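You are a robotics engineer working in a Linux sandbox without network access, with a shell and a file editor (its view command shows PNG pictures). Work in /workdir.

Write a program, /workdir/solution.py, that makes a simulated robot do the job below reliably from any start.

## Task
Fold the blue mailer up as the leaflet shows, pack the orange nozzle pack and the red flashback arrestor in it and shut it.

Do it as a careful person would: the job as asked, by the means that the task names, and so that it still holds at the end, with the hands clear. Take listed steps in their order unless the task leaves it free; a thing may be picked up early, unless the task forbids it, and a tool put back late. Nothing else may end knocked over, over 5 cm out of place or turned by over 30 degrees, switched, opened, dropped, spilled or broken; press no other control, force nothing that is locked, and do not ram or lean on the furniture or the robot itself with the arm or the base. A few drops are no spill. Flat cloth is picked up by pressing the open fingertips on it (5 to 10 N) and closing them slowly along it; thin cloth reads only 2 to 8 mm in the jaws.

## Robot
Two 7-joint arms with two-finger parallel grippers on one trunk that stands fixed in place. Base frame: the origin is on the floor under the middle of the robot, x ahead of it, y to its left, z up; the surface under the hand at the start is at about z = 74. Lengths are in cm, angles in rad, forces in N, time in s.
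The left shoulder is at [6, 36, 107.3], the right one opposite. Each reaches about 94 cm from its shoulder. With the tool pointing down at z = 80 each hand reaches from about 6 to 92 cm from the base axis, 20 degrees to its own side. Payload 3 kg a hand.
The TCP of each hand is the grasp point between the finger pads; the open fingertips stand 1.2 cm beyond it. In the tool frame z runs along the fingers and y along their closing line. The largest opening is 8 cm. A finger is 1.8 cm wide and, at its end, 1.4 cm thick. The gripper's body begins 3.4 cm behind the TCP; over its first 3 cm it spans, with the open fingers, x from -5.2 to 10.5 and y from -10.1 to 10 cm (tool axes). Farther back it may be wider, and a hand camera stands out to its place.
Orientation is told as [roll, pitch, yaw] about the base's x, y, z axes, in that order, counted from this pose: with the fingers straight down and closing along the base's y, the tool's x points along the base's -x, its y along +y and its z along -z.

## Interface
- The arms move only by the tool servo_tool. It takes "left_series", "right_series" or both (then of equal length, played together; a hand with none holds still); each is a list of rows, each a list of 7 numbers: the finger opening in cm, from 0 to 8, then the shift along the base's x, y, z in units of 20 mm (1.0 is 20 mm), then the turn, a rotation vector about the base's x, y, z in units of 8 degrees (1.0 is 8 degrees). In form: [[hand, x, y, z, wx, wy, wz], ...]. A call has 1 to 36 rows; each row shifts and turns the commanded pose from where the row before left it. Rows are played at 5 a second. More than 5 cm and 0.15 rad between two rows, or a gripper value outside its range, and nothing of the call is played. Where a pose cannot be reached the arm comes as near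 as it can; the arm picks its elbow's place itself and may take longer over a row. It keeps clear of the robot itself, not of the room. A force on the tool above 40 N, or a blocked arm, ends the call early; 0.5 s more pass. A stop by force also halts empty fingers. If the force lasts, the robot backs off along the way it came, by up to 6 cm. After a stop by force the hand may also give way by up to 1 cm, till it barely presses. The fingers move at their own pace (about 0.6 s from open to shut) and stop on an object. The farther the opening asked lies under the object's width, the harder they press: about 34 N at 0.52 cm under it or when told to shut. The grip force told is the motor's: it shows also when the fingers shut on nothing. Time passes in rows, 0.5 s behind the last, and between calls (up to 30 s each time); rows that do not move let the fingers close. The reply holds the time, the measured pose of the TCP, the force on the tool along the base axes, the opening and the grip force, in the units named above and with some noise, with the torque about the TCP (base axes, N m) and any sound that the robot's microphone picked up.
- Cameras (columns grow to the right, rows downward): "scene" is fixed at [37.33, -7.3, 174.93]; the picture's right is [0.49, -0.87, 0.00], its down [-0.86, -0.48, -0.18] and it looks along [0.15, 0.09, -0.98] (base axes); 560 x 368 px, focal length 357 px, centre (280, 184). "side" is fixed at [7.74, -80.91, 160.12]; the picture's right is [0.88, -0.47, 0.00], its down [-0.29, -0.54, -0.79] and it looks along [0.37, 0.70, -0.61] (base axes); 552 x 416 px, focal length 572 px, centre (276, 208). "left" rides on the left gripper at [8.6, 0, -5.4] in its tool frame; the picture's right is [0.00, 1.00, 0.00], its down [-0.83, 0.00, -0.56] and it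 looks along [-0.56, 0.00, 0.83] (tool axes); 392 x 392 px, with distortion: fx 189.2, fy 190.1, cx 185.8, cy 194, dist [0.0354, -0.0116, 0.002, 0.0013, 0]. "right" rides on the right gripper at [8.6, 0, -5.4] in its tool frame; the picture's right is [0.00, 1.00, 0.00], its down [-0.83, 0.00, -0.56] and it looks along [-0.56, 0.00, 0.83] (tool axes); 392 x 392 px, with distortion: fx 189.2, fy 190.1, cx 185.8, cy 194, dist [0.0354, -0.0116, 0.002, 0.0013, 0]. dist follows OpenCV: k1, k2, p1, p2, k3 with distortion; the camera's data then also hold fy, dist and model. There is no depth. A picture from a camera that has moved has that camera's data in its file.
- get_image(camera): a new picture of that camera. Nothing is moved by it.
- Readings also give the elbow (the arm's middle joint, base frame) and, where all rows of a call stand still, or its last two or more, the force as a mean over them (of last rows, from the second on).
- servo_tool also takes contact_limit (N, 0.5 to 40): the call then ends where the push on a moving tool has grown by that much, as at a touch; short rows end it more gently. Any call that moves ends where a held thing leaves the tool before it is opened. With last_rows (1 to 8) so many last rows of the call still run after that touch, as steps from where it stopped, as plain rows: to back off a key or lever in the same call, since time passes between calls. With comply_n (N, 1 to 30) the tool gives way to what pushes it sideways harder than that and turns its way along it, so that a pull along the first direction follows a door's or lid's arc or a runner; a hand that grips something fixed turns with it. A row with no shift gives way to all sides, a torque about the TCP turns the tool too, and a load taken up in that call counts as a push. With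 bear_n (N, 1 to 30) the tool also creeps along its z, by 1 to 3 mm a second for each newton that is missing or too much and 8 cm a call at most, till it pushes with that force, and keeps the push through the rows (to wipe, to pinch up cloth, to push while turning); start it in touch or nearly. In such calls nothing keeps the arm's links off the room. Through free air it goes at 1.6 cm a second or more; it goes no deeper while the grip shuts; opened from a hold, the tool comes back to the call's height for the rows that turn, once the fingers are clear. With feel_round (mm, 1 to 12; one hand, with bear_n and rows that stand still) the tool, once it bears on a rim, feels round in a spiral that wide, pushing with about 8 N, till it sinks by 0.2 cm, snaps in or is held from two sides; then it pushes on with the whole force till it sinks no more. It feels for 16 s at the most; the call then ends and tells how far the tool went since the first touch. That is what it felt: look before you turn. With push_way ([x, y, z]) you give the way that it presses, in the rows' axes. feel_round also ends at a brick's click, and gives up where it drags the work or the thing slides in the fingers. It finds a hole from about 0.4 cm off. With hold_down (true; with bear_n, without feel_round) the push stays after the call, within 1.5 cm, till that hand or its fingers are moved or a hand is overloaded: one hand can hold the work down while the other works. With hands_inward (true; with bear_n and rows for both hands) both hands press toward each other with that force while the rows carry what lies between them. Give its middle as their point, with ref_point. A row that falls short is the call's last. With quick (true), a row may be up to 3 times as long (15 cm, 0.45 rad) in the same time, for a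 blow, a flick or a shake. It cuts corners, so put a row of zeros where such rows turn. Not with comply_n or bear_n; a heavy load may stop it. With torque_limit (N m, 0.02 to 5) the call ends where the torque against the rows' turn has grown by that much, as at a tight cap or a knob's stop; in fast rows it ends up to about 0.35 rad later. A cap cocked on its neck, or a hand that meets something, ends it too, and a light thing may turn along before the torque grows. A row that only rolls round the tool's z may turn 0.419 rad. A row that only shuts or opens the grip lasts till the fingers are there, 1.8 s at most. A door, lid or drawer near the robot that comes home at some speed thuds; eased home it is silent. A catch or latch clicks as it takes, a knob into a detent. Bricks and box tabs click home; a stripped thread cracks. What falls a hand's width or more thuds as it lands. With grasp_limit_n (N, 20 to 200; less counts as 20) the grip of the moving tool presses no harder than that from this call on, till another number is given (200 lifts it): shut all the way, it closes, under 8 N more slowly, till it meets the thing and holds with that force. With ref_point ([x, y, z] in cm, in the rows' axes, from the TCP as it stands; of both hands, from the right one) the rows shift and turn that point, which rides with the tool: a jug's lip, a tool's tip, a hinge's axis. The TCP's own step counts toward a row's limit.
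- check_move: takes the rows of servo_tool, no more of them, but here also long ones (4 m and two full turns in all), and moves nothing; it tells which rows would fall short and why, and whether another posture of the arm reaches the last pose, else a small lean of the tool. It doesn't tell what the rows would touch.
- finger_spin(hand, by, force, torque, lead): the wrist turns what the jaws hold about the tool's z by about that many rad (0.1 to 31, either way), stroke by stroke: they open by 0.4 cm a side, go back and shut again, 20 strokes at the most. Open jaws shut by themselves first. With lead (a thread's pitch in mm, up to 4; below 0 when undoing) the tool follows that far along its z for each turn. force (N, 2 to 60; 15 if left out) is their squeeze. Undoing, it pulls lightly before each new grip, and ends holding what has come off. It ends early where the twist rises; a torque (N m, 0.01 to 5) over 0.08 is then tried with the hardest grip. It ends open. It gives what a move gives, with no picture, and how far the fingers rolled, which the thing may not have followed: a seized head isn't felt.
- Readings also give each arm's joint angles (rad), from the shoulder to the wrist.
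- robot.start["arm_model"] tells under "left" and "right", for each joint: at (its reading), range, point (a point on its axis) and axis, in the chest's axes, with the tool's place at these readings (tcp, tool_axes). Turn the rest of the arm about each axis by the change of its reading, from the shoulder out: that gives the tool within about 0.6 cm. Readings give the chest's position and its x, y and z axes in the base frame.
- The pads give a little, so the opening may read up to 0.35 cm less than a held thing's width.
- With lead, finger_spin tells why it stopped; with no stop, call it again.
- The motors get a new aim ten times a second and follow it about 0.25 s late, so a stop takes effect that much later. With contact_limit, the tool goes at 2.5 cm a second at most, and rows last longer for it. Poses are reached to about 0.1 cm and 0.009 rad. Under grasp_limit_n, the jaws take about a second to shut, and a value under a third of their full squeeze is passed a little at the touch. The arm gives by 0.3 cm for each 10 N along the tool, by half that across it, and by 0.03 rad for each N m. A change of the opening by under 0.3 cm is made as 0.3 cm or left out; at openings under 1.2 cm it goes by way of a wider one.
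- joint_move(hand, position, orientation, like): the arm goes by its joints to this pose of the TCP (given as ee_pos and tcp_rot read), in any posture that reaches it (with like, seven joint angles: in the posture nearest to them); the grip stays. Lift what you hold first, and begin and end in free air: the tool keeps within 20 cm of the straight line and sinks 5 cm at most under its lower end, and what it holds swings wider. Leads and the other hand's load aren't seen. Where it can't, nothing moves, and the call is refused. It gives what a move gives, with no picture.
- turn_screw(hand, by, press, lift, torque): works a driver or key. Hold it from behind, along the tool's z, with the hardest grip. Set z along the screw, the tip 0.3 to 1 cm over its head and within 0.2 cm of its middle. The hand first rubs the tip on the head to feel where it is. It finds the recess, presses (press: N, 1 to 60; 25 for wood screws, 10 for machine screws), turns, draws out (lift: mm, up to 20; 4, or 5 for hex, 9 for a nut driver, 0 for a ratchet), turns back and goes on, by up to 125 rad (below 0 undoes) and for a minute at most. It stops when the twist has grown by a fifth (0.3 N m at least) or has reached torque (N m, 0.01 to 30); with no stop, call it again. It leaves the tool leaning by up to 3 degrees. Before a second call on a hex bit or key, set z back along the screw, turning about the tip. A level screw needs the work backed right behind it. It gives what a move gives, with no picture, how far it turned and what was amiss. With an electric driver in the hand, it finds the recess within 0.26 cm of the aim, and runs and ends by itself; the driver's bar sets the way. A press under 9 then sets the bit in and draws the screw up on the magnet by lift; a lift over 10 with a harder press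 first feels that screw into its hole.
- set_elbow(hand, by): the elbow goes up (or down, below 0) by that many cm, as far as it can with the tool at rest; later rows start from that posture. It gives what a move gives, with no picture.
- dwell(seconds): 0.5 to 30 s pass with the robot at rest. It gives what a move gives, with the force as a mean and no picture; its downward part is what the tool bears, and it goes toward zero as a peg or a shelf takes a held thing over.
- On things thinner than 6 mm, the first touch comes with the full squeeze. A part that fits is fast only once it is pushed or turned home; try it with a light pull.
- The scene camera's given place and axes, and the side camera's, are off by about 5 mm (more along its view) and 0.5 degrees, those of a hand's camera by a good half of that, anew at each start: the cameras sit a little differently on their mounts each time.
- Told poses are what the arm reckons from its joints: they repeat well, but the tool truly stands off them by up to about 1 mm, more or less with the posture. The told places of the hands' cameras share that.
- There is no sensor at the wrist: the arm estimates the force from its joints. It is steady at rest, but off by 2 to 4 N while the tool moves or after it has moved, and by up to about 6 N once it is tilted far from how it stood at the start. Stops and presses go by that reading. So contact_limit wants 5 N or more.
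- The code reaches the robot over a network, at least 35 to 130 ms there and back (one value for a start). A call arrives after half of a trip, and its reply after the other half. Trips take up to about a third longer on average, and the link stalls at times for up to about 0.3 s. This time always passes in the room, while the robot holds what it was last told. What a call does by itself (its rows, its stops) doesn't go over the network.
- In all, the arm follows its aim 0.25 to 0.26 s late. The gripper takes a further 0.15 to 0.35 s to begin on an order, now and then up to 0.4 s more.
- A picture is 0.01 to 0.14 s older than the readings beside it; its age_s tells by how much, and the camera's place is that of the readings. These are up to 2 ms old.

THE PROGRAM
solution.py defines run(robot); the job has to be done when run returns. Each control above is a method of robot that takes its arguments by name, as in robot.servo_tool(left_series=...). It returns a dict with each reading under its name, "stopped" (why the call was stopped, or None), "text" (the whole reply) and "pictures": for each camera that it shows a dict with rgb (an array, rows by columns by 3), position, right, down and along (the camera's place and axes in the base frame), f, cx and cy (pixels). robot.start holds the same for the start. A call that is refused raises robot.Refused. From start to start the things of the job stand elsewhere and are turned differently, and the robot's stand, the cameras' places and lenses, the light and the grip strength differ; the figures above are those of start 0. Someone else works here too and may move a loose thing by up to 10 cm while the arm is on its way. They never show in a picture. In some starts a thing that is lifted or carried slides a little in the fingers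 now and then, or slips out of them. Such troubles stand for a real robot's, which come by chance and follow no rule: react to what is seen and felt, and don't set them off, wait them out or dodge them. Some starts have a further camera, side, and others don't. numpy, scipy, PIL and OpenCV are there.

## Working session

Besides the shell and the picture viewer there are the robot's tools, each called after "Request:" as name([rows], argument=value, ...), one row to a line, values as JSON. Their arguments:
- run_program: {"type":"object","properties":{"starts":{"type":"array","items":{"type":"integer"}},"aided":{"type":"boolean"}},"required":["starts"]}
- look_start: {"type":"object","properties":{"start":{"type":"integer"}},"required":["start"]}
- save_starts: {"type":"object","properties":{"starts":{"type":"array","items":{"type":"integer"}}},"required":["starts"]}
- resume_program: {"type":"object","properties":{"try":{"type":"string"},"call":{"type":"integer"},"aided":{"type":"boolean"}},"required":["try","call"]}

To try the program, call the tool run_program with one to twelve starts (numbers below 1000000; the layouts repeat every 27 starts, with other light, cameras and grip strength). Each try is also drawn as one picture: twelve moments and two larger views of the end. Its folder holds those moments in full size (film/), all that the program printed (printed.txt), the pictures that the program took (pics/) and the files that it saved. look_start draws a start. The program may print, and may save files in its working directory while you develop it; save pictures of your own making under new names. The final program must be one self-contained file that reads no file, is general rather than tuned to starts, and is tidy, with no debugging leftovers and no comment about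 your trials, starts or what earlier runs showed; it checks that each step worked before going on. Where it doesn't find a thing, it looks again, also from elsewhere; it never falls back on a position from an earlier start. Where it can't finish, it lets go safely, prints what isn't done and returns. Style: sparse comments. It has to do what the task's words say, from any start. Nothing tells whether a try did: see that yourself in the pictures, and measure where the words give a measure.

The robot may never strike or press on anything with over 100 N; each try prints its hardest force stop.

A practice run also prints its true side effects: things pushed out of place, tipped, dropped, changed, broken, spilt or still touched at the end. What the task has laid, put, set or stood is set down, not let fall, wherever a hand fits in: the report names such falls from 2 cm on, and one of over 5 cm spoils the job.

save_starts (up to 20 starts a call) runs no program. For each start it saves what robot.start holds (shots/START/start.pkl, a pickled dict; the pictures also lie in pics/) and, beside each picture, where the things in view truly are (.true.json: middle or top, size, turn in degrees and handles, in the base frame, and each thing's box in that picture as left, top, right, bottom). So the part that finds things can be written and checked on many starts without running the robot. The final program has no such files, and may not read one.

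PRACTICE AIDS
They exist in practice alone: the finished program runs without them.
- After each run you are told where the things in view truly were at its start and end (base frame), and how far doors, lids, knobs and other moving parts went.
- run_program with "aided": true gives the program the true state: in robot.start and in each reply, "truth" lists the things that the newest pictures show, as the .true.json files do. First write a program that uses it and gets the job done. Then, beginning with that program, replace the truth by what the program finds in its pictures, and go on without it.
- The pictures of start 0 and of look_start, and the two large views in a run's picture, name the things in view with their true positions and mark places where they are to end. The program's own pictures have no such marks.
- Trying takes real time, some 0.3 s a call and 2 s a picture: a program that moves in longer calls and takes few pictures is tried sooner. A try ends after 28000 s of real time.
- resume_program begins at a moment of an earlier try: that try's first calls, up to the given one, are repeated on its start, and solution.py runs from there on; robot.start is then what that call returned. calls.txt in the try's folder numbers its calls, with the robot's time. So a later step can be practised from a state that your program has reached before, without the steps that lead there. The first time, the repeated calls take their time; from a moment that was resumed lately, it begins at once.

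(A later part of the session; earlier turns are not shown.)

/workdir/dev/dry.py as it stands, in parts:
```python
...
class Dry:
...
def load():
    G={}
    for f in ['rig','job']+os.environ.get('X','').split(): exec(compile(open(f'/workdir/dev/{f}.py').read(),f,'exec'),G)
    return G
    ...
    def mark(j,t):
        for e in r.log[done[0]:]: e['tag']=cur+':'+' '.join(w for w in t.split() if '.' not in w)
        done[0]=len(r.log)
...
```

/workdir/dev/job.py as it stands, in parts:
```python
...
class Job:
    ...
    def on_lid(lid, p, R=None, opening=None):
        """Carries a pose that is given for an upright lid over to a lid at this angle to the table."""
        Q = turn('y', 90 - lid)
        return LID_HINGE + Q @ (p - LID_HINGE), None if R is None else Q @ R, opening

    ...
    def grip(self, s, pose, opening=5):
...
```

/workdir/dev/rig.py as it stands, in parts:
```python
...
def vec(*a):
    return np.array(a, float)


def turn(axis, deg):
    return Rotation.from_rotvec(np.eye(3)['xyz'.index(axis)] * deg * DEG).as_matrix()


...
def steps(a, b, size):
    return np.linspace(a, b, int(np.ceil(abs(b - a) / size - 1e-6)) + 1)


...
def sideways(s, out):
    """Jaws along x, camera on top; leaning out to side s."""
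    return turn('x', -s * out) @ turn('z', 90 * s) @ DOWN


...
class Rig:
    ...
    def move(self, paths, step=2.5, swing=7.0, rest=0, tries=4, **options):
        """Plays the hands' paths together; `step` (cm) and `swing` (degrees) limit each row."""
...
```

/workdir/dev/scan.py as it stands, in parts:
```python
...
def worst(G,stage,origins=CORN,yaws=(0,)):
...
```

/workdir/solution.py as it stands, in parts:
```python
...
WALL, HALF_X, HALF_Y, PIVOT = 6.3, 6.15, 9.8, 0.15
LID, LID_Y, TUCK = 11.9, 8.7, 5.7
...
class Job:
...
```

```bash
cd /workdir; cat dev/job.py; cat dev/dbg.py; cat dev/mk.sh; cat dev/mm; cat dev/x1.py dev/x2.py
```

```text
WALL, HALF_X, HALF_Y, PIVOT = 6.3, 6.15, 9.8, 0.15
LID, LID_Y, TUCK = 11.9, 8.7, 5.7
LID_HINGE = vec(HALF_X, 0, PIVOT + WALL)


SW = {1: 0.5, -1: 0.5}
TW = [55, 85]


class Job:
    def __init__(self, robot):
        self.rig = Rig(robot)
        self.ang = {}

    def park(self, *sides):
        """Takes the hands up to where their cameras overlook the mailer, with the elbows turned out."""
        rig = self.rig
        places = {s: (vec(58, rig.origin[1] + 22 * s, 101), upright(s, 10, -15)) for s in sides or SIDES}
        rig.move({s: (*rig.local(place), 8) for s, place in places.items()}, step=4)
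        for s, place in places.items():
            rig.settle(s, *place, [SW[s] * s, 0.5, -SW[s] * s, 2.0, 0, 1.0, 0])

    def hover(self, s, x, y, R, z=0.3, opening=8, above=12):
        """Brings the fingertips just over the place where they are to hold the card down."""
        p = vec(x, y, z + 0.5) - tip(R, opening, vec(0, 0, -1))
        self.rig.move({s: [(p + vec(0, 0, above), R, opening), (p,)]}, step=4, rest=1)
        self.rig.trim(s)
        self.spot = p

    def press(self, s):
        self.rig.move({s: (self.spot - vec(0, 0, 1.1),)}, step=0.3, rest=1)

    def lift_off(self, s, by=12):
        p = self.rig.target(s)[0]
        self.rig.move({s: [(p + vec(0, 0, 1.5),), (p + vec(0, 0, by),)]}, step=3)

    def land(self, s, p):
        """Brings the fingertip to just over the table."""
        rig = self.rig
        rig.move({s: (p + vec(0, 0, 0.6),)}, step=1, rest=1)
        rig.trim(s)
        for height in (0.25, 0.09):
            rig.move({s: (p + vec(0, 0, height),)}, step=0.08, rest=1)
            self.mark('height %.2f' % (rig.pose(s)[0][2] - p[2]))
            rig.trim(s)
        return 0.07

    def prime_back_wall(self):
        """Lifts the lid by the rear edge of its left wing, so that a finger fits under it."""
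        rig = self.rig
        R = turn('z', 25) @ sideways(LEFT, 35)
        corner = tip(R, 0, vec(-0.95, -0.3, -1))
        def at(a, push, lift=0.0):
            r = 17.0 - push
            return vec(HALF_X + r * cos(a), 10.4, lift + r * sin(a) + PIVOT * sin(a)) - corner, R, 0
        rig.move({LEFT: [(at(0, -1, 14)[0] + vec(-4, 6, 0), R, 0), at(0, -1, 3)]}, step=4)
        dz = self.land(LEFT, at(0, -0.7)[0])
        rig.move({LEFT: at(0, 0.6, dz)}, step=0.2)
        self.mark('B push')
        rig.move({LEFT: [at(a, 0.6, dz) for a in steps(2, 56, 4)]}, step=1.2)
        self.mark('B 56')
        rig.move({LEFT: [at(a, 0.6, dz) for a in steps(52, 40, 4)] + [at(36, -1.2), (at(36, -1.5)[0] + vec(0, 9, 3),)]}, step=1.5)
        self.mark('B rest')

    def wing_pose(self, s, wall, lid, tilt=0.0):
        """Hand on the lid's wing, for these angles of the back wall to the floor, and of lid and floor to the table."""
        along = lambda a: vec(cos(a), 0, sin(a))
        p = vec(-HALF_X, 12.6 * s, PIVOT) + 2 * HALF_X * along(tilt) + WALL * along(wall + tilt) + 7.3 * along(lid)
        return p, turn('y', 90 - lid) @ sideways(s, 55)

    def crease_back_wall(self, goal=164):
        rig = self.rig
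        R = turn('y', 20) @ sideways(LEFT, 50)
        rig.move({LEFT: [(vec(16.5, 21, 9), R, 8), (vec(16.8, 18, 3.6),)]})
        rig.move({LEFT: (vec(16.8, 14.6, 3.6),)}, step=0.5)
        self.mark('B under')
        path = []
        for a in steps(20, 68, 6):
            outside = vec(0, np.interp(a, (26, 60), (2, 0)), 0)
            path.append((self.wing_pose(LEFT, a - 3, a + 3)[0] + outside, R, np.interp(a, (20, 68), (8, 1.5))))
        rig.move({LEFT: path}, step=0.8)
        self.mark('B scoop')
        rig.move({LEFT: (None, None, 0)}, rest=3)
        self.mark('B grip')
        lid = lambda b: min(b + 6, 95)
        rig.move({LEFT: [self.wing_pose(LEFT, b, lid(b)) for b in steps(65, 135, 6)]}, step=1.2)
        self.mark('B 135')
        rig.move({LEFT: self.wing_pose(LEFT, goal, 95)}, step=0.3, rest=1)
        self.mark('B over')
        rig.wait(8)
        rig.move({LEFT: [self.wing_pose(LEFT, b, np.interp(b, (83, goal), (60, 95))) for b in steps(goal, 83, 6)]}, step=1.2)
        self.mark('B back')

    def prime_front_wall(self):
        """Holds the front wall flat and tilts the floor up by the lid, which sets the crease between them."""
        rig = self.rig
        self.lift_off(RIGHT, 2)
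        self.hover(RIGHT, -8.6, -2, upright(back=22), above=1.5)
        self.press(RIGHT)
        self.mark('F held')
        at = lambda a: self.wing_pose(LEFT, 83, min(60 + a, 80), a)
        rig.move({LEFT: [at(a) for a in steps(0, 62, 5)]}, step=1.5, rest=3)
        self.mark('F tilt')
        rig.wait(4)
        rig.move({LEFT: [at(a) for a in steps(62, 32, 5)]}, step=1.5)
        self.lift_off(RIGHT, 4)
        rig.move({LEFT: [at(a) for a in steps(32, 0, 5)]}, step=1.0)
        self.mark('F down')
        self.lift_off(RIGHT, 8)
        rig.move({LEFT: (None, None, 3)}, rest=3)
        p, R = rig.target(LEFT)
        rig.move({LEFT: (p - 7 * R[:, 2],)})
        self.mark('B free')

    def back_wall(self):
        self.park()
        self.look()
        self.hover(RIGHT, -4.2, 0, upright(back=22))
        self.press(RIGHT)
        self.prime_back_wall()
        self.crease_back_wall()
        self.prime_front_wall()
        self.park()
        self.mark('parked')

    def front_wall(self, goal=150):
        rig = self.rig
        self.look()
        self.hover(LEFT, 0.8, 14.0, upright(back=-5))
        self.press(LEFT)
        R = turn('y', -25) @ sideways(RIGHT, 40)
        def at(a, r=5.0):
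            inward = vec(sin(a), 0, cos(a))
            return vec(-HALF_X - r * cos(a), -5.5, PIVOT + r * sin(a)) - 0.15 * inward - tip(R, 0, vec(1, 0, -0.6)), R, 0
        p = at(13, 7)[0]
        rig.move({RIGHT: [(p + vec(1, 0, 11), R, 0), (p + vec(0, 0, 4),), (p,)]}, step=3, rest=1)
        rig.trim(RIGHT)
        self.mark('F under')
        rig.move({RIGHT: [at(a, np.interp(a, (16, 30, 60), (5.6, 5.4, 5.0))) for a in steps(16, 70, 8)]}, step=0.5)
        self.mark('F 70')
        rig.move({RIGHT: [at(a) for a in steps(78, 134, 8)]}, step=1)
        self.mark('F 134')
        rig.move({RIGHT: at(goal)}, step=0.3, rest=1)
        self.mark('F over')
        rig.wait(8)
        rig.move({RIGHT: [at(a) for a in steps(goal, 70, 8)] + [(at(70)[0] + vec(-1, -3, 6),)]}, step=1.2)
        self.mark('F free')
        self.lift_off(LEFT)
        self.park()
        self.mark('parked')

    def ear_pose(self, s, end, a):
        """One finger behind the front (end -1) or back (end 1) ear of side s at its angle a; from 90 on, the other backs the wall."""
        R = sideways(s, np.interp(a, (-20, 40), (66, 60)))
        r = np.interp(a, (0, 20, 90, 130), (5.75, 4.4, 3.8, 3.0))
        wall = HALF_X + np.interp(a, (90, 150), (0.4 if end < 0 else 0.2, 0.1))
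        face = wall - r * sin(a) + 0.15 * cos(a)
        pad = face + 1.43 * np.interp(a, (80, 110), (1, 0))
        backing = wall + np.interp(a, (90, 150), (0.9, 0.15))
        opening = np.interp(a, (50, 80), (0, 1)) * max(backing - pad, 0)
        y = 9.5 + r * cos(a) + 0.15 * sin(a) - np.interp(a, (0, 20), (1.1, 0))
        return vec(end * (pad + opening / 2), s * (y + 1.51), np.interp(a, (-20, 40), (3.7, 3.3))), R, opening

    def ear(self, s, end, goal=165):
        rig = self.rig
        at = lambda a: self.ear_pose(s, end, a)
        first = -46 if end > 0 else -10
        p, R, _ = at(first)
        p = p + vec(end, 0, 0)
        rig.move({s: [(p + vec(0, 7 * s, 8), R, 0), (p + vec(0, 3.5 * s, 1.5),), (p,)]}, step=3, rest=1)
        rig.trim(s)
        self.mark('E behind')
        rig.move({s: [at(a) for a in steps(first, goal, 10)]}, step=0.6, rest=2)
        self.mark('E over')
        rig.wait(3)
        rig.move({s: [at(a) for a in steps(goal, 80, 10)] + [(at(80)[0] + vec(0, 3 * s, 0),), (at(80)[0] + vec(0, 8 * s, 2.5),)]}, step=1)
        self.mark('E free')

    def ears(self, s):
        self.look()
        self.hover(-s, 0, -s * 19, sideways(-s, 30))
        self.press(-s)
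        self.ear(s, -1)
        self.ear(s, 1)
        self.lift_off(-s)
        self.park()
        self.mark('parked')

    @staticmethod
    def on_side(outer, curl, along, off=0.15):
        """(y, z) of a point `off` under the inner wall, for the outer wall's angle and the inner wall's angle to it."""
        u = lambda a: vec(cos(a), sin(a))
        return vec(HALF_Y, PIVOT) + WALL * u(outer) + 0.7 * u(outer + curl / 2) + along * u(outer + curl) + off * u(outer + curl - 90)

    @staticmethod
    def inner_finger(s, point, out=0.0, opening=0.0, pad=0.0):
        """Pose that puts the inner fingertip's back edge (pad 0) or its pad's edge (pad 1) at `point` of side s."""
        R = upright(s, out)
        return vec(0, s * point[0], point[1]) - R @ vec(0, -s * (opening / 2 + 1.43 * (1 - pad)), 1.22), R, opening

    def pinch_front(self, s):
        """Holds the mailer by the top of its front wall."""
        rig = self.rig
        R, p = sideways(s, 44), vec(-HALF_X - 0.15, 5.3 * s, 6.1)
        rig.move({s: [(p + vec(-0.5, 5 * s, 12), R, 4.5), (p + vec(-0.5, 0, 3),)]}, step=4, rest=1)
        rig.trim(s)
        rig.move({s: [(p + vec(-0.5, 0, 0),), (p, None, 2.5)]}, step=0.8)
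        rig.move({s: (None, None, 0)}, rest=4)
        self.mark('pinched %.2f' % rig.width(s))

    def let_go(self, s):
        self.rig.move({s: (None, None, 3)}, rest=4)
        self.lift_off(s)

    def roll_side(self, s):
        """The other hand tips the mailer, so that a finger fits under side s; this then raises it and rolls it over the ears."""
        rig = self.rig
        rho = 3.0
        at = lambda o, c, along, out: self.inner_finger(s, self.on_side(o, c, along), out)
        held, edge = rig.target(-s), vec(0, -s * HALF_Y, 0)
        tipped = lambda a: (edge + turn('x', s * a) @ (held[0] - edge), turn('x', s * a) @ held[1])
        p, R, _ = self.inner_finger(s, (24.3, 4.0), 30)
        rig.move({s: [(p + vec(0, 0, 12), R, 0), (p + vec(0, 0, 1),), (p,)]}, step=4)
        rig.trim(s)
        rig.move({-s: tipped(12)}, swing=2, rest=1)
        self.mark('S tipped')
        rig.move({s: self.inner_finger(s, (21.5, 4.0), 30)}, step=0.5)
        self.mark('S under')
        rising = lambda o: at(o, 0.4 * o - 3, np.interp(o, (8, 40), (5.5, rho)), 33)
        rig.move({s: [rising(o) for o in (21, 24, 27, 30)], -s: [tipped(a) for a in (9, 6, 3, 0)]}, step=0.5)
        self.mark('S level')
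        rig.move({s: [rising(o) for o in steps(36, 48, 6)]}, step=0.6)
        self.mark('S 48')
        rig.move({s: [at(o, np.interp(o, (48, 80, 92), (16, 20, 50)), rho, 33) for o in steps(54, 92, 6)]}, step=0.8)
        self.mark('S 90')
        def backed(c):
            out = np.interp(c, (90, 170), (33, 0))
            point = self.on_side(92, c, rho)
            return self.inner_finger(s, point, out, (HALF_Y + np.interp(c, (50, 90), (1.0, 0.1)) - point[0]) / cos(out), 1)
        rig.move({s: [backed(c) for c in steps(60, 137, 7)]}, step=0.4)
        self.mark('S 137')
        def astride(opening, out):
            R = upright(s, out)
            return vec(0, s * (HALF_Y + 0.17), 2.9) - R @ vec(0, s * opening / 2, 1.22), R, opening
        rig.move({s: [astride(3.6, 5), astride(2.8, 0), astride(2.3, 0)]}, step=0.3, rest=1)
        self.mark('S 160')
        # The tabs drag on the floor; rocking the pinch lifts them along to their slots.
        rig.move({s: [astride(1.95, 4), astride(1.6, 8), astride(1.25, 12)]}, step=0.3, swing=2, rest=2)
        self.mark('S rock')
        rig.move({s: (None, None, 0)}, rest=3)
        for _ in range(3):
            rig.move({s: astride(1, 0)[:2]}, swing=2, rest=2)
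            self.mark('S pinch %.2f' % rig.width(s))
            if rig.width(s) < 1.1:
                break
            rig.move({s: astride(1.25, 12)[:2]}, swing=2, rest=2)
        rig.move({s: (None, None, 3)}, rest=4)
        rig.move({s: [(vec(0, s * 9.4, 9),), (vec(0, s * 9.4, 9), None, 0)]}, rest=3)
        rig.trim(s)
        rig.move({s: [(vec(0, s * 9.3, 8.2),), (vec(0, s * 9.3, 7.05),)]}, step=0.2, rest=2)
        self.mark('S pressed')
        self.lift_off(s)

    def side(self, s):
        self.look()
        self.pinch_front(-s)
        self.roll_side(s)
        self.let_go(-s)
        self.park()
        self.mark('parked')

    @staticmethod
    def on_lid(lid, p, R=None, opening=None):
        """Carries a pose that is given for an upright lid over to a lid at this angle to the table."""
        Q = turn('y', 90 - lid)
        return LID_HINGE + Q @ (p - LID_HINGE), None if R is None else Q @ R, opening

    def wing_grip(self, s, lid, a=0.0, back=0.0, opening=None):
        Q, hinge = turn('z', s * a), vec(HALF_X, s * LID_Y, 13.75)
        R = Q @ sideways(s, 55)
        return self.on_lid(lid, hinge + Q @ vec(0, 3.9 * s, 0) - back * R[:, 2], R, opening)

    def tuck_grip(self, s, lid, a=0.0, back=0.0, opening=None):
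        Q = turn('y', -a)
        R = Q @ sideways(s, 62)
        return self.on_lid(lid, LID_HINGE + vec(0, 6.2 * s, LID) + Q @ vec(0, 0, 4.2) - back * R[:, 2], R, opening)

    def wing_sweep(self, s, lid, a):
        r = np.interp(a, (20, 90, 130), (4.4, 3.8, 3.0))
        pad = -r * sin(a) + 0.15 * cos(a) + 1.43 * np.interp(a, (80, 110), (1, 0))
        opening = np.interp(a, (50, 80), (0, 1)) * max(np.interp(a, (80, 120), (0.5, 0.15)) - pad, 0)
        y = LID_Y + r * cos(a) + 0.15 * sin(a) + 1.36
        return self.on_lid(lid, vec(HALF_X + pad + opening / 2, s * y, 13.6), sideways(s, 80), opening)

    def grip(self, s, pose, opening=5):
        rig = self.rig
        p, R, _ = pose(back=6)
        rig.move({s: [(p + vec(0, 3 * s, 4), R, opening), (p,)]}, step=4, rest=1)
        rig.trim(s)
        rig.move({s: pose()}, step=1.5)
        rig.move({s: (None, None, 0)}, rest=4)
        self.mark('grip %.2f' % rig.width(s))

    def fold_tuck(self, s, lid, goal=108):
        rig = self.rig
        self.grip(s, lambda **k: self.tuck_grip(s, lid, **k), 4)
        rig.move({s: [self.tuck_grip(s, lid, a) for a in steps(0, goal, 6)]}, step=1.2, rest=1)
        self.mark('T over')
        rig.wait(3)
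        rig.move({s: [self.tuck_grip(s, lid, a) for a in steps(goal, 60, 7)]})
        rig.move({s: (None, None, 3)}, rest=3)
        rig.move({s: [self.tuck_grip(s, lid, 60, 6), self.tuck_grip(s, lid, 20, 10)]})
        self.mark('T free')

    def fold_wing(self, s, lid, goal=84):
        """Twists the gripped wing to set its crease, then squeezes it flat on the lid, and keeps that hold."""
        rig = self.rig
        rig.move({s: [self.wing_grip(s, lid, a) for a in steps(0, goal, 6)]}, step=1.2, rest=1)
        self.mark('W twisted')
        rig.wait(3)
        rig.move({s: [self.wing_grip(s, lid, a) for a in steps(goal, 45, 7)]})
        rig.move({s: (None, None, 3)}, rest=3)
        p, R, _ = self.wing_sweep(s, lid, 15)
        rig.move({s: [self.wing_grip(s, lid, 45, 5.5), (p + vec(-1, 5 * s, 0), R, 0), (p + vec(0, 3 * s, 0),), (p,)]}, rest=1)
        rig.trim(s)
        self.mark('W behind')
        rig.move({s: [self.wing_sweep(s, lid, a) for a in steps(15, 160, 10)]}, step=0.6, rest=2)
        self.mark('W over')
        rig.move({s: (self.wing_sweep(s, lid, 172)[0], None, 0)}, rest=4)
        self.mark('W shut %.2f' % rig.width(s))

    def free_wing(self, s, lid):
        p, R, _ = self.wing_sweep(s, 90, 172)
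        path = [self.on_lid(lid, vec(HALF_X + 0.15 + 0.06 * g - g / 2, p[1], p[2]), R, g) for g in steps(1.4, 7.4, 0.6)]
        self.rig.move({s: path + [(path[-1][0] + vec(0, 7 * s, 0),)]}, step=1)
        self.mark('W free')

    def flaps(self):
        rig = self.rig
        self.look()
        rest, lid = 89 + self.ang['Lid'], 85
        self.grip(RIGHT, lambda **k: self.wing_grip(RIGHT, rest, **k))
        rig.move({RIGHT: [self.wing_grip(RIGHT, a) for a in steps(rest, lid, 5)]}, step=1)
        self.mark('L upright')
        self.fold_tuck(LEFT, lid)
        self.grip(LEFT, lambda **k: self.wing_grip(LEFT, lid, **k), 4)
        self.fold_wing(LEFT, lid)
        self.fold_wing(RIGHT, lid)
        rig.wait(3)
        self.free_wing(LEFT, lid)
        rig.move({RIGHT: [self.wing_sweep(RIGHT, a, 172)[:2] for a in steps(lid, 58, 5)]}, step=1)
        self.free_wing(RIGHT, 58)
        self.park()
        self.mark('parked')

import pickle
np.set_printoptions(precision=2, suppress=True, linewidth=200)
SH={'blue mailer front wall':'F','blue mailer back wall':'B','blue mailer lid':'Lid','blue mailer tuck flap':'T'}
for s_,c_ in (('left','l'),('right','r')):
    SH.update({f'blue mailer {s_} front ear':c_+'Fe',f'blue mailer {s_} back ear':c_+'Be',f'blue mailer {s_} outer wall':c_+'O',f'blue mailer {s_} wall top':c_+'T',f'blue mailer {s_} inner wall':c_+'I',f'blue mailer {s_} lid wing':c_+'W'})
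class Spy:
    def __init__(s,robot,split=0):
        s.e={}; s.shown={}; s.w=''; s.r=robot; s.start=robot.start; s.Refused=robot.Refused; s.mock=type(robot).__name__=='Sim'; s.log=[]; s.tag=''; s.tr={}; s.n=0; s.split=split; s.last=robot.start; s.O0=None; s.done=0; s.see(robot.start)
    def see(s,r):
        s.cur={t['name']:t for t in r.get('truth',[])}; s.tr.update(s.cur)
        if 'left_ee_pos' not in r: return r
        s.last=r; m=s.tr.get('blue mailer')
        ex=[l for l in r.get('text','').split('\n') if l and not l.startswith(('left_','right_','clock','chest','left joints','right joints','stops so far'))]
        if ex and s.n and 'as was asked' not in ex[0]: print('  NOTE',' '.join(ex)[:160])
        if m and not s.mock:
            s.O0=s.O0 or m['centre']
            s.log.append(dict(tag='',t=r['clock'],q={h:np.array(r[h+'_joint angles']) for h in('left','right')},pose={h:(np.array(r[h+'_ee_pos']),Rotation.from_euler('xyz',r[h+'_tcp_rot']).as_matrix()@DOWN) for h in('left','right')},g={h:r[h+'_grip_width'] for h in('left','right')},floor=(turn('z',m['yaw']+90),np.array(m['centre'])),ang=s.ang(),O0=s.O0,truth=s.cur))
        return r
    def ang(s): return {SH[k]:s.tr[k]['now'] for k in SH if k in s.tr}
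    def __getattr__(s,name):
        def f(**k):
            s.n+=1; return s.see(getattr(s.r,name)(**k))
        return f
    def mark(s,rig,tag):
        log=s.r.log if s.mock else s.log
        for e in log[s.done:]: e['tag']=tag
        s.done=len(log); m=s.tr.get('blue mailer'); o=f"[{s.n}] {tag}"
        for x in SIDES:
            e=rig.pose(x)[0]-rig.target(x)[0]
            if np.abs(e).max()>.1 and np.abs(e-s.e.get(x,0)).max()>.07: o+=f" {HAND[x][0]}e"+','.join('%.2f'%v for v in e)
            s.e[x]=e
        ch={k:a for k,a in s.ang().items() if abs(a-s.shown.get(k,0))>1.5 or (tag=='parked' and abs(a)>1.5)}; s.shown.update(ch)
        o+=' '+' '.join(f"{k}={a:.0f}"+('' if any(SH.get(n)==k for n in s.cur) else '?') for k,a in ch.items())
        w=' @%.1f,%.1f,%.1f y%.0f'%(*(np.array(m['centre'])-[0,0,74.15]),m['yaw']+90)+(f" t{m['tilt']}" if m['tilt'] else '')
        if w!=s.w: o+=w
        s.w=w
        print(o+(' || '+s.r.report() if s.mock else ''))
def truth_look(job,*a,**k):
    spy=job.rig.robot; m=spy.tr['blue mailer']; job.rig.origin=vec(*m['centre'][:2],TABLE); job.rig.axes=turn('z',m['yaw']+90); job.ang.update(spy.ang())
def expect(job,**k):
    spy=job.rig.robot
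    for n,v in k.items():
        if any(SH.get(x)==n for x in spy.cur) and spy.ang()[n]<v: raise Trouble('expected %s>%s'%(n,v))
def debug(robot,stages):
    spy=Spy(robot); Job.mark=lambda j,t:spy.mark(j.rig,t); Job.look=truth_look; Job.expect=expect
    job=Job(spy); job.look()
    try:
        for st in stages:
            eval('job.'+st) if '(' in st else getattr(job,st)()
            print('== done',st,'calls',spy.n)
            if spy.mock: robot.dump(f'/workdir/viz/{st.split("(")[0]}.state')
    except Trouble as e:
        job.mark('TROUBLE'); print('TROUBLE',str(e)[:150])
    finally:
        pickle.dump(robot.log if spy.mock else spy.log,open('/workdir/viz/mock.pkl' if spy.mock else 'log.pkl','wb'))
#!/bin/sh
cd /workdir; cat dev/rig.py dev/job.py dev/dbg.py $2 > solution.py
printf "def run(robot):\n    debug(robot,'''%s'''.split(';'))\n" "$1" >> solution.py
#!/bin/sh
cd /workdir; python3 dev/m.py "$@" | sed -E 's/ [lr]e-?0.0[0-9],-?0.0[0-9],0.[5-7][0-9]//; s/[lr].tip[+-]\|(floor|rI|lI)=([4-9]|10)( |$)//g' | cut -c1-220
def x1(self):
    rig=self.rig
    R=turn('y',-20)@turn('z',0)@DOWN
    for s,p,R in ((RIGHT,vec(26,-3,30),turn('y',-25)@DOWN),(RIGHT,vec(8,-22,22),sideways(RIGHT,20))):
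        rig.move({s:(p,R,8)},step=4,rest=1); rig.robot.get_image(camera='right')
    self.park()
    for c in ('right','left','scene','side'): rig.robot.get_image(camera=c)
Job.x1=x1
def wg(self, s, lid, a=0.0, back=0.0, opening=None):
    Q, hinge = turn('z', s * a), vec(HALF_X, s * LID_Y, 13.75)
    R = Q @ sideways(s, TW[0])
    return self.on_lid(lid, hinge + Q @ vec(0, 3.9 * s, 0) - back * R[:, 2], R, opening)
def tw(self,s):
    lid=TW[1]
    self.grip(s, lambda **k: wg(self,s, lid, **k), 4)
    self.rig.move({s: [wg(self,s, lid, a) for a in steps(0, 84, 6)]}, step=1.2, rest=1); self.mark('tw')
Job.tw=tw
```

```bash
cd /workdir; cat dev/dry.py dev/scan.py dev/m.py; cat dev/view.py; cat dev/kin.py dev/cam.py dev/lib.py dev/v.py tr.py
```

```text
"""Kinematics-only robot: follows rows with a resolved-rate IK and logs the postures."""
import sys,os; sys.path.insert(0,'/workdir/dev'); sys.path.insert(0,'/workdir')
import numpy as np, pickle
from kin import M,fk,Rot
D=np.pi/180; R0=np.diag([-1.,1,-1])
W=np.ones(7)
def step(h,p,R,q,it=4,lim=.25):
    lo,hi=M[h]['range'].T; q=q.copy()
    for _ in range(it):
        pc,Rc,P,Ax,_T=fk(h,q); e=np.r_[(p-pc)/30,Rot.from_matrix(R@Rc.T).as_rotvec()]
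        if np.linalg.norm(e)<1e-3: break
        J=np.vstack([np.cross(Ax,pc-P).T/30,Ax.T]); w=W.copy()
        for k in range(3):
            dq=w*(J.T@np.linalg.solve((J*w)@J.T+1e-5*np.eye(6),e)); bad=((q+dq<lo)|(q+dq>hi))&(w>1e-3)
            if not bad.any(): break
            w[bad]=1e-4
        q=np.clip(q+dq*min(1,.3/np.abs(dq).max()),lo,hi)
    return q,np.linalg.norm(e)*30
def nearest(h,p,R,like):
    q=np.array(like,float)
    for _ in range(12):
        q,e=step(h,p,R,q,12); pc,Rc,P,Ax,_T=fk(h,q); J=np.vstack([np.cross(Ax,pc-P).T/30,Ax.T]); n=np.linalg.svd(J)[2][-1]; q=q+.7*n*(n@(like-q))
    return step(h,p,R,q,20)
class Refused(Exception): pass
class Dry:
    Refused=Refused
    def __init__(s,O,yaw=0,q=None):
        st=pickle.load(open('/workdir/shots/0/start.pkl','rb')); s.O=O; s.yaw=yaw; s.q=dict(q) if q else {h:np.array(st[h+'_joint angles']) for h in M}; s.cmd={h:fk(h,s.q[h])[:2] for h in M}; s.g={h:8 for h in M}; s.log=[]; s.calls=[]; s.t=0; s.tag=''; s.start=s.reply()
    def reply(s):
        r=dict(clock=s.t,stopped=None,text='heard: click, click',pictures={})
        for h in M: p,R=s.cmd[h]; r.update({h+'_ee_pos':list(p),h+'_tcp_rot':list(Rot.from_matrix(R@R0).as_euler('xyz')),h+'_wrist_force':[0,0,0],h+'_grip_width':max(s.g[h],.28),h+'_joint angles':list(s.q[h])})
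        s.calls.append(dict(s.q)); return r
    def snap(s,e): s.log.append(dict(tag='',t=s.t,q=dict(s.q),pose=dict(s.cmd),g=dict(s.g),floor=(Rot.from_euler('z',s.yaw*D).as_matrix(),np.r_[s.O,74.15]),ang={},O0=s.O,err=e))
    def servo_tool(s,left_series=None,right_series=None,**k):
        ser={h:x for h,x in(('left',left_series),('right',right_series)) if x is not None}
        for i in range(len(next(iter(ser.values())))):
            e={}
            for h in ser:
                row=np.array(ser[h][i]); s.g[h]=row[0]; n=2 if np.abs(row[1:]).max()>.6 else 1
                for _ in range(n):
                    s.cmd[h]=(s.cmd[h][0]+row[1:4]*2/n,Rot.from_rotvec(row[4:]*8*D/n).as_matrix()@s.cmd[h][1]); s.q[h],e[h]=step(h,*s.cmd[h],s.q[h])
            s.t+=.2; s.snap(e)
        return s.reply()
    def joint_move(s,hand,position,orientation,like):
        s.cmd[hand]=(np.array(position),Rot.from_euler('xyz',orientation).as_matrix()@R0); s.q[hand],e=nearest(hand,*s.cmd[hand],np.array(like)); s.snap({hand:e}); return s.reply()
    def dwell(s,seconds): return s.reply()
def load():
    G={}
    for f in ['rig','job']+os.environ.get('X','').split(): exec(compile(open(f'/workdir/dev/{f}.py').read(),f,'exec'),G)
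    return G
def go(G,O,stages,yaw=0,q=None):
    r=Dry(O,yaw,q); done=[0]
    def mark(j,t):
        for e in r.log[done[0]:]: e['tag']=cur+':'+' '.join(w for w in t.split() if '.' not in w)
        done[0]=len(r.log)
    def look(j,*a,**k): j.rig.origin=np.r_[O,74.]; j.rig.axes=G['turn']('z',yaw); j.ang.update(Lid=-33,B=89)
    G['Job'].mark=mark; G['Job'].look=look; job=G['Job'](r); job.look()
    for cur in stages.split(';'): eval('job.'+cur) if '(' in cur else getattr(job,cur)()
    return r
import sys; sys.path.insert(0,'/workdir/dev')
import dry,numpy as np
from kin import M
np.set_printoptions(precision=2,suppress=True,linewidth=200)
CORN=[(47.5,-2),(47.5,13),(58.5,-2),(58.5,13)]
def worst(G,stage,origins=CORN,yaws=(0,)):
    out={h:(9,) for h in M}
    for O in origins:
      for yaw in yaws:
        r=dry.go(G,O,'park;'+stage,yaw)
        for e in r.log:
            if not e['tag'].startswith(stage.split(';')[-1]): continue
            for h,x in e['err'].items():
                lo,hi=M[h]['range'].T; m=np.minimum(e['q'][h]-lo,hi-e['q'][h]); m[3]=min(m[3],e['q'][h][3]-.55)
                v=m.min()-(x if x>.1 else 0)
                if v<out[h][0]: out[h]=(v,'j%d'%(m.argmin()+1),O,e['tag'].split(':')[1])
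    return out
fmt=lambda o:' | '.join('%s %.2f %s %s %s'%(h[0],*v) for h,v in o.items() if len(v)>1)
if __name__=='__main__':
    G=dry.load()
    for st in sys.argv[1].split(';'):
        for a in eval(sys.argv[2]):
            G['SW'].update({1:a,-1:a}); print(st,a,fmt(worst(G,st)))
"""m.py start stages [state] : run in the mock"""
import sys,os; sys.path.insert(0,'/workdir/dev')
from sim import Sim
import view
G={}
for f in ['rig','job','dbg']+os.environ.get('X','').split(): exec(compile(open(f'/workdir/dev/{f}.py').read(),f,'exec'),G)
def go(start,stages,state=None,clear=True,**k):
    if state=='box': state='B=90,F=90,Lid=-36,'+','.join(c+k+'=90' for c in 'lr' for k in('O','T','I','Fe','Be'))
    if state and '=' in state: k['preset']=eval('dict(%s)'%state); state=None
    r=Sim(start,state=state and f'/workdir/viz/{state}.state',**k); G['debug'](r,stages.split(';'))
    if clear: view.clear(r.log)
    return r
if __name__=='__main__': go(int(sys.argv[1]),sys.argv[2],*sys.argv[3:4])
"""view.py LOG [tags or indices]: clearances per tag and renders."""
import sys; sys.path.insert(0,'/workdir/dev')
from geo import *
import pickle,glob
V['pack']=box((-4.25,4.25),(-2.1,2.1),(-.95,.95)); V['arr']=box((-3.95,3.95),(-1.1,1.1),(-.95,.95))
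for k in('pack','arr'): HULL[k]=ConvexHull(V[k])
def fr(e):
    F=frames(e['q'],e['g'],(0,0),0,e['ang'],e['O0']); R,t=e['floor']
    for k in PAN: F[k]=(R@F[k][0],R@(F[k][1]-[0,0,74.15])+t)
    for h,(p,Rt) in e['pose'].items():
        for k in HAND: F[h[0]+'.'+k]=(Rt,p)
        for s,c in ((1,'+'),(-1,'-')):
            for k in('tip','shank'): F[h[0]+'.'+k+c]=(Rt,p+Rt[:,1]*s*e['g'][h]/2)
    return F
ARMP=lambda S:[k for k in S if k[2:] in ARM['left']]
def clear(log,step=2,card=False,lim=3):
    out={}
    for e in log[::step]:
        setf(fr(e)); o=out.setdefault(e['tag'],{})
        ds=dists(L,Rr,lim)[:1]+dists([k for k in L+Rr if 'tip' not in k and 'shank' not in k],['table'],1.0)[:1]+dists(L+Rr,['leaflet','plate'],2.5)[:1]+dists(ARMP(L+Rr),CARD,1.5)[:1]+dists(L+Rr,['zoneL','zoneR'],.5)[:1]
        if card: ds+=dists(L+Rr,CARD,.15)
        for x,a,b in ds: o[a,b]=min(o.get((a,b),9),x)
        for h in M:
            lo,hi=M[h]['range'].T; mg=np.minimum(e['q'][h]-lo,hi-e['q'][h])
            if mg.min()<.04 and mg.argmin()!=6: o['J',h[0]+str(mg.argmin()+1)]=min(o.get(('J',h[0]+str(mg.argmin()+1)),9),round(mg.min(),2))
    for t,o in out.items():
        if o: print('  clr',t,' '.join(f'{a}|{b}={x:.1f}' for (a,b),x in sorted(o.items(),key=lambda kv:kv[1])[:6]))
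def show(log,which,eyes=((-35,-35,30),),cols=5,f=620,size=(320,280),skip=('zoneL','zoneR','plate','l5w','l5f','l5u','elb','up','l6a','l6b'),at=(2,0,6)):
    ims=[]
    for w in which:
        e=log[w] if isinstance(w,(int,np.integer)) else [x for x in log if x['tag']==w][-1]; F=fr(e); F.update(e.get('items',{})); O=np.r_[e['floor'][1][:2],74]
        for eye in eyes:
            im=render(F,O+at+np.array(eye),O+at,f=f,size=size,skip=skip)[0]; cv2.putText(im,f"{e['tag']} {e['t']:.0f}",(4,14),0,.45,(0,0,200),1); ims.append(im)
    while len(ims)%cols: ims.append(ims[0]*0)
    cv2.imwrite('/workdir/viz/a.png',np.vstack([np.hstack(ims[i:i+cols]) for i in range(0,len(ims),cols)]))
def span(log,tag,n):
    I=[i for i,e in enumerate(log) if e['tag'] in tag.split(',')]; return [I[int(round(x))] for x in np.linspace(0,len(I)-1,n)]
def load(f='/workdir/viz/mock.pkl'):
    if not f.endswith('.pkl'): f=sorted(glob.glob(f'/workdir/runs/{f}*/log.pkl'))[-1]
    return pickle.load(open(f,'rb'))
import numpy as np, pickle
from scipy.spatial.transform import Rotation as Rot
ST=pickle.load(open('/workdir/shots/0/start.pkl','rb')); AM=ST['arm_model']; CH=np.array([0,0,107.3])
def rod(a,t):
    K=np.array([[0,-a[2],a[1]],[a[2],0,-a[0]],[-a[1],a[0],0]]); return np.eye(3)+np.sin(t)*K+(1-np.cos(t))*K@K
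M={h:{k:np.array(v,float) for k,v in AM[h].items()} for h in AM}
for h in M: M[h]['axis']/=np.linalg.norm(M[h]['axis'],axis=1)[:,None]
def fk(h,q):
    m=M[h]; R=np.eye(3); t=np.zeros(3); P=[];Ax=[];T=[]
    for i in range(7):
        p=R@m['point'][i]+t; a=R@m['axis'][i]; P.append(p+CH); Ax.append(a)
        Ri=rod(a,q[i]-m['at'][i]); R=Ri@R; t=Ri@(t-p)+p; T.append((R,t+CH))
    return R@m['tcp']+t+CH, R@m['tool_axes'].T, np.array(P), np.array(Ax), T
def ik(h,p,R,q0,it=60,pull=0.0):
    q=np.array(q0,float); lo,hi=M[h]['range'].T; mid=(lo+hi)/2
    for _ in range(it):
        pc,Rc,P,Ax,_T=fk(h,q)
        e=np.r_[(p-pc)/30,Rot.from_matrix(R@Rc.T).as_rotvec()]
        if np.linalg.norm(e)<3e-4: break
        J=np.vstack([np.cross(Ax,pc-P).T/30,Ax.T])
        w=np.clip(np.minimum(q-lo,hi-q)/0.4,0.03,1); 
        dq=w*(J.T@np.linalg.solve((J*w)@J.T+1e-4*np.eye(6),e))
        n=np.abs(dq).max(); q=np.clip(q+dq*min(1,0.3/n),lo,hi)
    pc,Rc,P,Ax,_T=fk(h,q)
    return q,np.linalg.norm(p-pc)+30*np.linalg.norm(Rot.from_matrix(R@Rc.T).as_rotvec())
import numpy as np, cv2, json, pickle
def load(f):
    p=json.load(open(f[:-4]+'.json')); p={k:(np.array(v) if isinstance(v,list) else v) for k,v in p.items()}
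    p['rgb']=cv2.imread(f)[...,::-1]; return p
def proj(p,X):
    d=np.asarray(X,float)-p['position']; z=d@p['along']; x=d@p['right']/z; y=d@p['down']/z
    if 'dist' in p:
        k1,k2,p1,p2,k3=p['dist']; r2=np.minimum(x*x+y*y,3); f=1+k1*r2+k2*r2*r2+k3*r2**3
        x,y=x*f+2*p1*x*y+p2*(r2+2*x*x),y*f+p1*(r2+2*y*y)+2*p2*x*y
    u=np.stack([p['f']*x+p['cx'],p.get('fy',p['f'])*y+p['cy']],-1)
    u[z<=0]=-1e4
    return u
def rect(p,O,xr,yr,z,res):
    xs=np.arange(xr[1],xr[0],-res); ys=np.arange(yr[1],yr[0],-res)
    X,Y=np.meshgrid(xs,ys,indexing='ij'); P=np.stack([X+O[0],Y+O[1],np.full_like(X,z)],-1)
    u=proj(p,P).astype(np.float32)
    return cv2.remap(np.ascontiguousarray(p['rgb']),u[...,0],u[...,1],cv2.INTER_CUBIC)
import numpy as np, cv2, time
from scipy.spatial.transform import Rotation as Rot
np.set_printoptions(precision=2, suppress=True, linewidth=200)
R0=np.diag([-1.,1,-1])
D=np.pi/180
def rx(a): return Rot.from_rotvec([a*D,0,0]).as_matrix()
def ry(a): return Rot.from_rotvec([0,a*D,0]).as_matrix()
def rz(a): return Rot.from_rotvec([0,0,a*D]).as_matrix()
def A(*a): return np.array(a,float)
SH={'blue mailer front wall':'F','blue mailer back wall':'B','blue mailer lid':'Lid','blue mailer tuck flap':'T'}
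for s,c in (('left','l'),('right','r')):
    SH.update({f'blue mailer {s} front ear':c+'Fe',f'blue mailer {s} back ear':c+'Be',f'blue mailer {s} outer wall':c+'O',f'blue mailer {s} wall top':c+'T',f'blue mailer {s} inner wall':c+'I',f'blue mailer {s} lid wing':c+'W'})
class Bot:
    quiet=False
    def __init__(s,robot):
        s.r=robot; s.last=robot.start; s.cmd={}; s.g={}; s.n=0
        s.tr={}
        s.upd(robot.start)
        for h in ('left','right'):
            if h+'_ee_pos' in s.last: s.sync(h); s.g[h]=min(8,max(0,s.last[h+'_grip_width']))
    def upd(s,r):
        if 'left_ee_pos' in r: s.last=r
        s.cur={t['name']:t for t in r.get('truth',[])}
        s.tr.update(s.cur)
    def pose(s,h):
        return np.array(s.last[h+'_ee_pos']), Rot.from_euler('xyz',s.last[h+'_tcp_rot']).as_matrix()@R0
    def F(s,h): return np.array(s.last.get(h+'_mean force',s.last[h+'_wrist_force']))
    def sync(s,h): s.cmd[h]=s.pose(h)
    def call(s,name,**k):
        r=getattr(s.r,name)(**k); s.n+=1; s.upd(r); return r
    def pic(s,*cams):
        out={}; cur={}
        for c in cams:
            out[c]=s.call('get_image',camera=c)['pictures'][c]; cur.update(s.cur)
        s.cur=cur
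        return out
    def jm(s,h,p,R,like=None):
        k={} if like is None else {'like':list(like)}
        s.call('joint_move',hand=h,position=[float(x) for x in p],orientation=[float(x) for x in Rot.from_matrix(R@R0).as_euler('xyz')],**k)
        s.cmd[h]=(np.array(p,float),R)
    def go(s,left=None,right=None,v=2.0,w=6.0,hold=0,**kw):
        """left/right: lists of (p,R,g) waypoints, played together."""
        paths={h:(P if isinstance(P,list) else [P]) for h,P in (('left',left),('right',right)) if P is not None}
        n=max(len(P) for P in paths.values())
        rows={h:[] for h in paths}; poses={h:[] for h in paths}
        cur={h:(s.cmd[h][0],s.cmd[h][1],s.g[h]) for h in paths}
        for i in range(n):
            tg={}; m=1
            for h,P in paths.items():
                q=tuple(P[min(i,len(P)-1)])+(None,None)
                p=cur[h][0] if q[0] is None else np.array(q[0],float); R=cur[h][1] if q[1] is None else q[1]; g=cur[h][2] if q[2] is None else q[2]
                rv=Rot.from_matrix(R@cur[h][1].T).as_rotvec(); tg[h]=(p,R,g,rv)
                m=max(m,int(np.ceil(np.linalg.norm(p-cur[h][0])/v-1e-6)),int(np.ceil(np.linalg.norm(rv)/D/w-1e-6)))
            for h in paths:
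                p,R,g,rv=tg[h]; p0,Rr,g0=cur[h]
                for j in range(m):
                    rows[h].append([float(g)]+[float(x) for x in (p-p0)/m/2]+[float(x) for x in rv/m/D/8])
                    poses[h].append((p0+(p-p0)*(j+1)/m,Rot.from_rotvec(rv*(j+1)/m).as_matrix()@Rr,g))
                cur[h]=(p,R,g)
        for h in paths:
            for j in range(hold): rows[h].append([float(cur[h][2])]+[0.]*6); poses[h].append(cur[h])
        N=len(next(iter(rows.values())))
        for a in range(0,N,36):
            r=s.call('servo_tool',**{h+'_series':rows[h][a:a+36] for h in paths},**kw)
            for h in paths:
                q=poses[h][min(a+36,N)-1]; s.cmd[h]=q[:2]; s.g[h]=q[2]
            if r['stopped'] or 'bear_n' in kw:
                for h in paths: s.sync(h)
            if r['stopped']:
                s.quiet or print('  STOP',r['stopped'][:90]); return r['stopped']
            ex=[l for l in r['text'].split('\n') if not l.startswith(('left_','right_','clock','chest','left joints','right joints','stops so far'))]
            if ex: print('  NOTE',ex)
    def st(s,tag='',hands=('left','right')):
        o=f"[{s.n}] {tag} t={s.last['clock']}"
        for h in hands:
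            o+=f" | {h[0]} p{s.pose(h)[0]-s.O} e{s.pose(h)[0]-s.cmd[h][0]} F{s.F(h)} g{s.last[h+'_grip_width']}"
        print(o)
    def ang(s,tag=''):
        m=s.cur.get('blue mailer')
        print('   ',tag,' '.join(f"{SH[k]}={s.cur[k]['now']:.0f}" for k in SH if k in s.cur and abs(s.cur[k]['now'])>0.5), (m['centre'],m['yaw'],m['tilt']) if m else '')
def tipz(R,g):
    """height of the TCP over the lowest fingertip corner"""
    pts=np.array([[x,y,1.22] for x in(-.9,.9) for y in (-g/2-1.43,g/2+1.43)])
    return -(pts@R.T)[:,2].min()
def tips(R,g): return np.array([[x,s*(g/2+y),1.22] for x in(-.9,.9) for s in(-1,1) for y in (0,1.43)])@R.T
def corner(R,g,d):
    T=tips(R,g); v=T@d; return T[v>v.max()-0.02].mean(0)
def frame(b,pic=True):
    if pic: b.pic('scene')
    m=b.tr['blue mailer']; c=m['centre']; b.O=A(c[0],c[1],74.0); b.ang(); return b.O,rz(m['yaw']+90)
import sys,glob,cv2,numpy as np,os
# usage: v.py run pattern cols scale
run=sys.argv[1]; d=sorted(glob.glob(f'/workdir/runs/{run}*'))[-1] if run!='-' else sorted(glob.glob('/workdir/runs/*'))[-1]
fs=[]
for p in sys.argv[2].split(','): fs+=sorted(glob.glob(f'{d}/{p}.png' if '/' in p else f'{d}/pics/{p}.png'))
cols=int(sys.argv[3]); sc=float(sys.argv[4])
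crop=[int(x) for x in sys.argv[5].split(',')] if len(sys.argv)>5 else None
ims=[]
for f in fs:
    im=cv2.imread(f)
    if crop: im=im[crop[1]:crop[3],crop[0]:crop[2]]
    im=cv2.resize(im,None,fx=sc,fy=sc,interpolation=cv2.INTER_CUBIC if sc>1 else cv2.INTER_AREA)
    if im.mean()<90: im=(255*(im/255.)**0.75).astype(np.uint8)
    cv2.putText(im,os.path.basename(f)[:-4],(4,14),0,0.5,(0,255,255),1); ims.append(im)
H=max(i.shape[0] for i in ims); W=max(i.shape[1] for i in ims)
rows=(len(ims)+cols-1)//cols; out=np.zeros((rows*H,cols*W,3),np.uint8)
for k,i in enumerate(ims): out[k//cols*H:k//cols*H+i.shape[0],k%cols*W:k%cols*W+i.shape[1]]=i
cv2.imwrite('/workdir/viz/a.png',out); print(d,len(fs),out.shape)
import json,glob,pickle
def truth(s):
    d={}
    for f in glob.glob(f'shots/{s}/pics/*.true.json'):
        for t in json.load(open(f))['things']: d[t['name']]=t
    return d
if __name__=='__main__':
  for s in range(27):
    d=truth(s); st=pickle.load(open(f'shots/{s}/start.pkl','rb'))
    print(s,[ (k,d[k].get('centre',d[k].get('top')),d[k]['size'],d[k]['yaw']) for k in d if 'size' in d[k] and 'inside' not in k], list(st['pictures']), st['chest position'], st['chest axes'][0])
```

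View /workdir/start0/pics/000_scene.png

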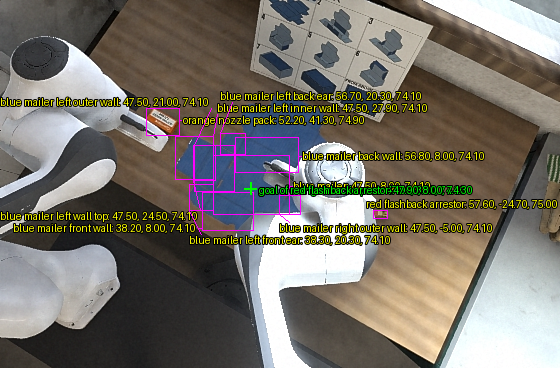

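```bash
cd /workdir; cat > dev/x2.py <<'E'
def wg(self, s, lid, a=0.0, back=0.0, opening=None):
    Q, hinge = turn('z', s * a), vec(HALF_X, s * LID_Y, 13.75)
    R = Q @ sideways(s, TW[0]) @ turn('z', TW[2])
    return self.on_lid(lid, hinge + Q @ vec(0, 3.9 * s, 0) - back * R[:, 2], R, opening)
def tw(self,s):
    lid=TW[1]
    self.grip(s, lambda **k: wg(self,s, lid, **k), 4)
    self.rig.move({s: [wg(self,s, lid, a) for a in steps(0, TW[3], 6)]}, step=1.2, rest=1); self.mark('tw')
Job.tw=tw
E
cat > /tmp/s1.py <<'E'
import os; os.environ['X']='x2'
import sys; sys.path.insert(0,'/workdir/dev')
import dry,scan
G=dry.load(); G['SW'].update({1:.3,-1:.3})
for tw in [(55,85,0,84),(65,85,0,84),(75,85,0,84),(55,70,0,84),(55,100,0,84),(55,85,180,84),(40,85,180,84),(55,70,180,84),(55,60,180,84),(70,60,180,84)]:
    G['TW'][:]=tw; print(tw,scan.fmt(scan.worst(G,'tw(1)')),scan.fmt(scan.worst(G,'tw(-1)')))
E
time python3 /tmp/s1.py
```

```text
(55, 85, 0, 84) l 0.00 j5 (47.5, -2) tw | r 0.81 j4 (47.5, -2) grip l 0.50 j4 (47.5, -2) grip | r 0.00 j5 (47.5, -2) tw
(65, 85, 0, 84) l -13.40 j5 (47.5, 13) tw | r 0.81 j4 (47.5, -2) grip l 0.50 j4 (47.5, -2) grip | r -15.61 j5 (47.5, -2) tw
(75, 85, 0, 84) l -25.41 j5 (47.5, -2) tw | r 0.81 j4 (47.5, -2) grip l 0.50 j4 (47.5, -2) grip | r -32.35 j5 (47.5, 13) tw
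(55, 70, 0, 84) l -5.01 j7 (58.5, -2) tw | r 0.81 j4 (47.5, -2) grip l 0.50 j4 (47.5, -2) grip | r -5.06 j7 (58.5, 13) tw
(55, 100, 0, 84) l -14.84 j5 (47.5, 13) tw | r 0.81 j4 (47.5, -2) grip l 0.50 j4 (47.5, -2) grip | r -23.11 j5 (47.5, -2) tw
(55, 85, 180, 84) l 0.00 j5 (47.5, -2) tw | r 0.81 j4 (47.5, -2) grip l 0.50 j4 (47.5, -2) grip | r -0.30 j5 (47.5, -2) tw
(40, 85, 180, 84) l 0.01 j5 (47.5, -2) tw | r 0.81 j4 (47.5, -2) grip l 0.50 j4 (47.5, -2) grip | r 0.01 j5 (47.5, -2) tw
(55, 70, 180, 84) l 0.02 j5 (47.5, -2) tw | r 0.81 j4 (47.5, -2) grip l 0.50 j4 (47.5, -2) grip | r 0.00 j5 (47.5, 13) tw
(55, 60, 180, 84) l 0.45 j4 (47.5, 13) tw | r 0.81 j4 (47.5, -2) grip l 0.50 j4 (47.5, -2) grip | r 0.50 j6 (47.5, -2) tw
(70, 60, 180, 84) l 0.01 j5 (47.5, -2) tw | r 0.81 j4 (47.5, -2) grip l 0.50 j4 (47.5, -2) grip | r 0.00 j6 (58.5, 13) tw
real	0m6.031s
user	0m5.993s
sys	0m0.118s
```

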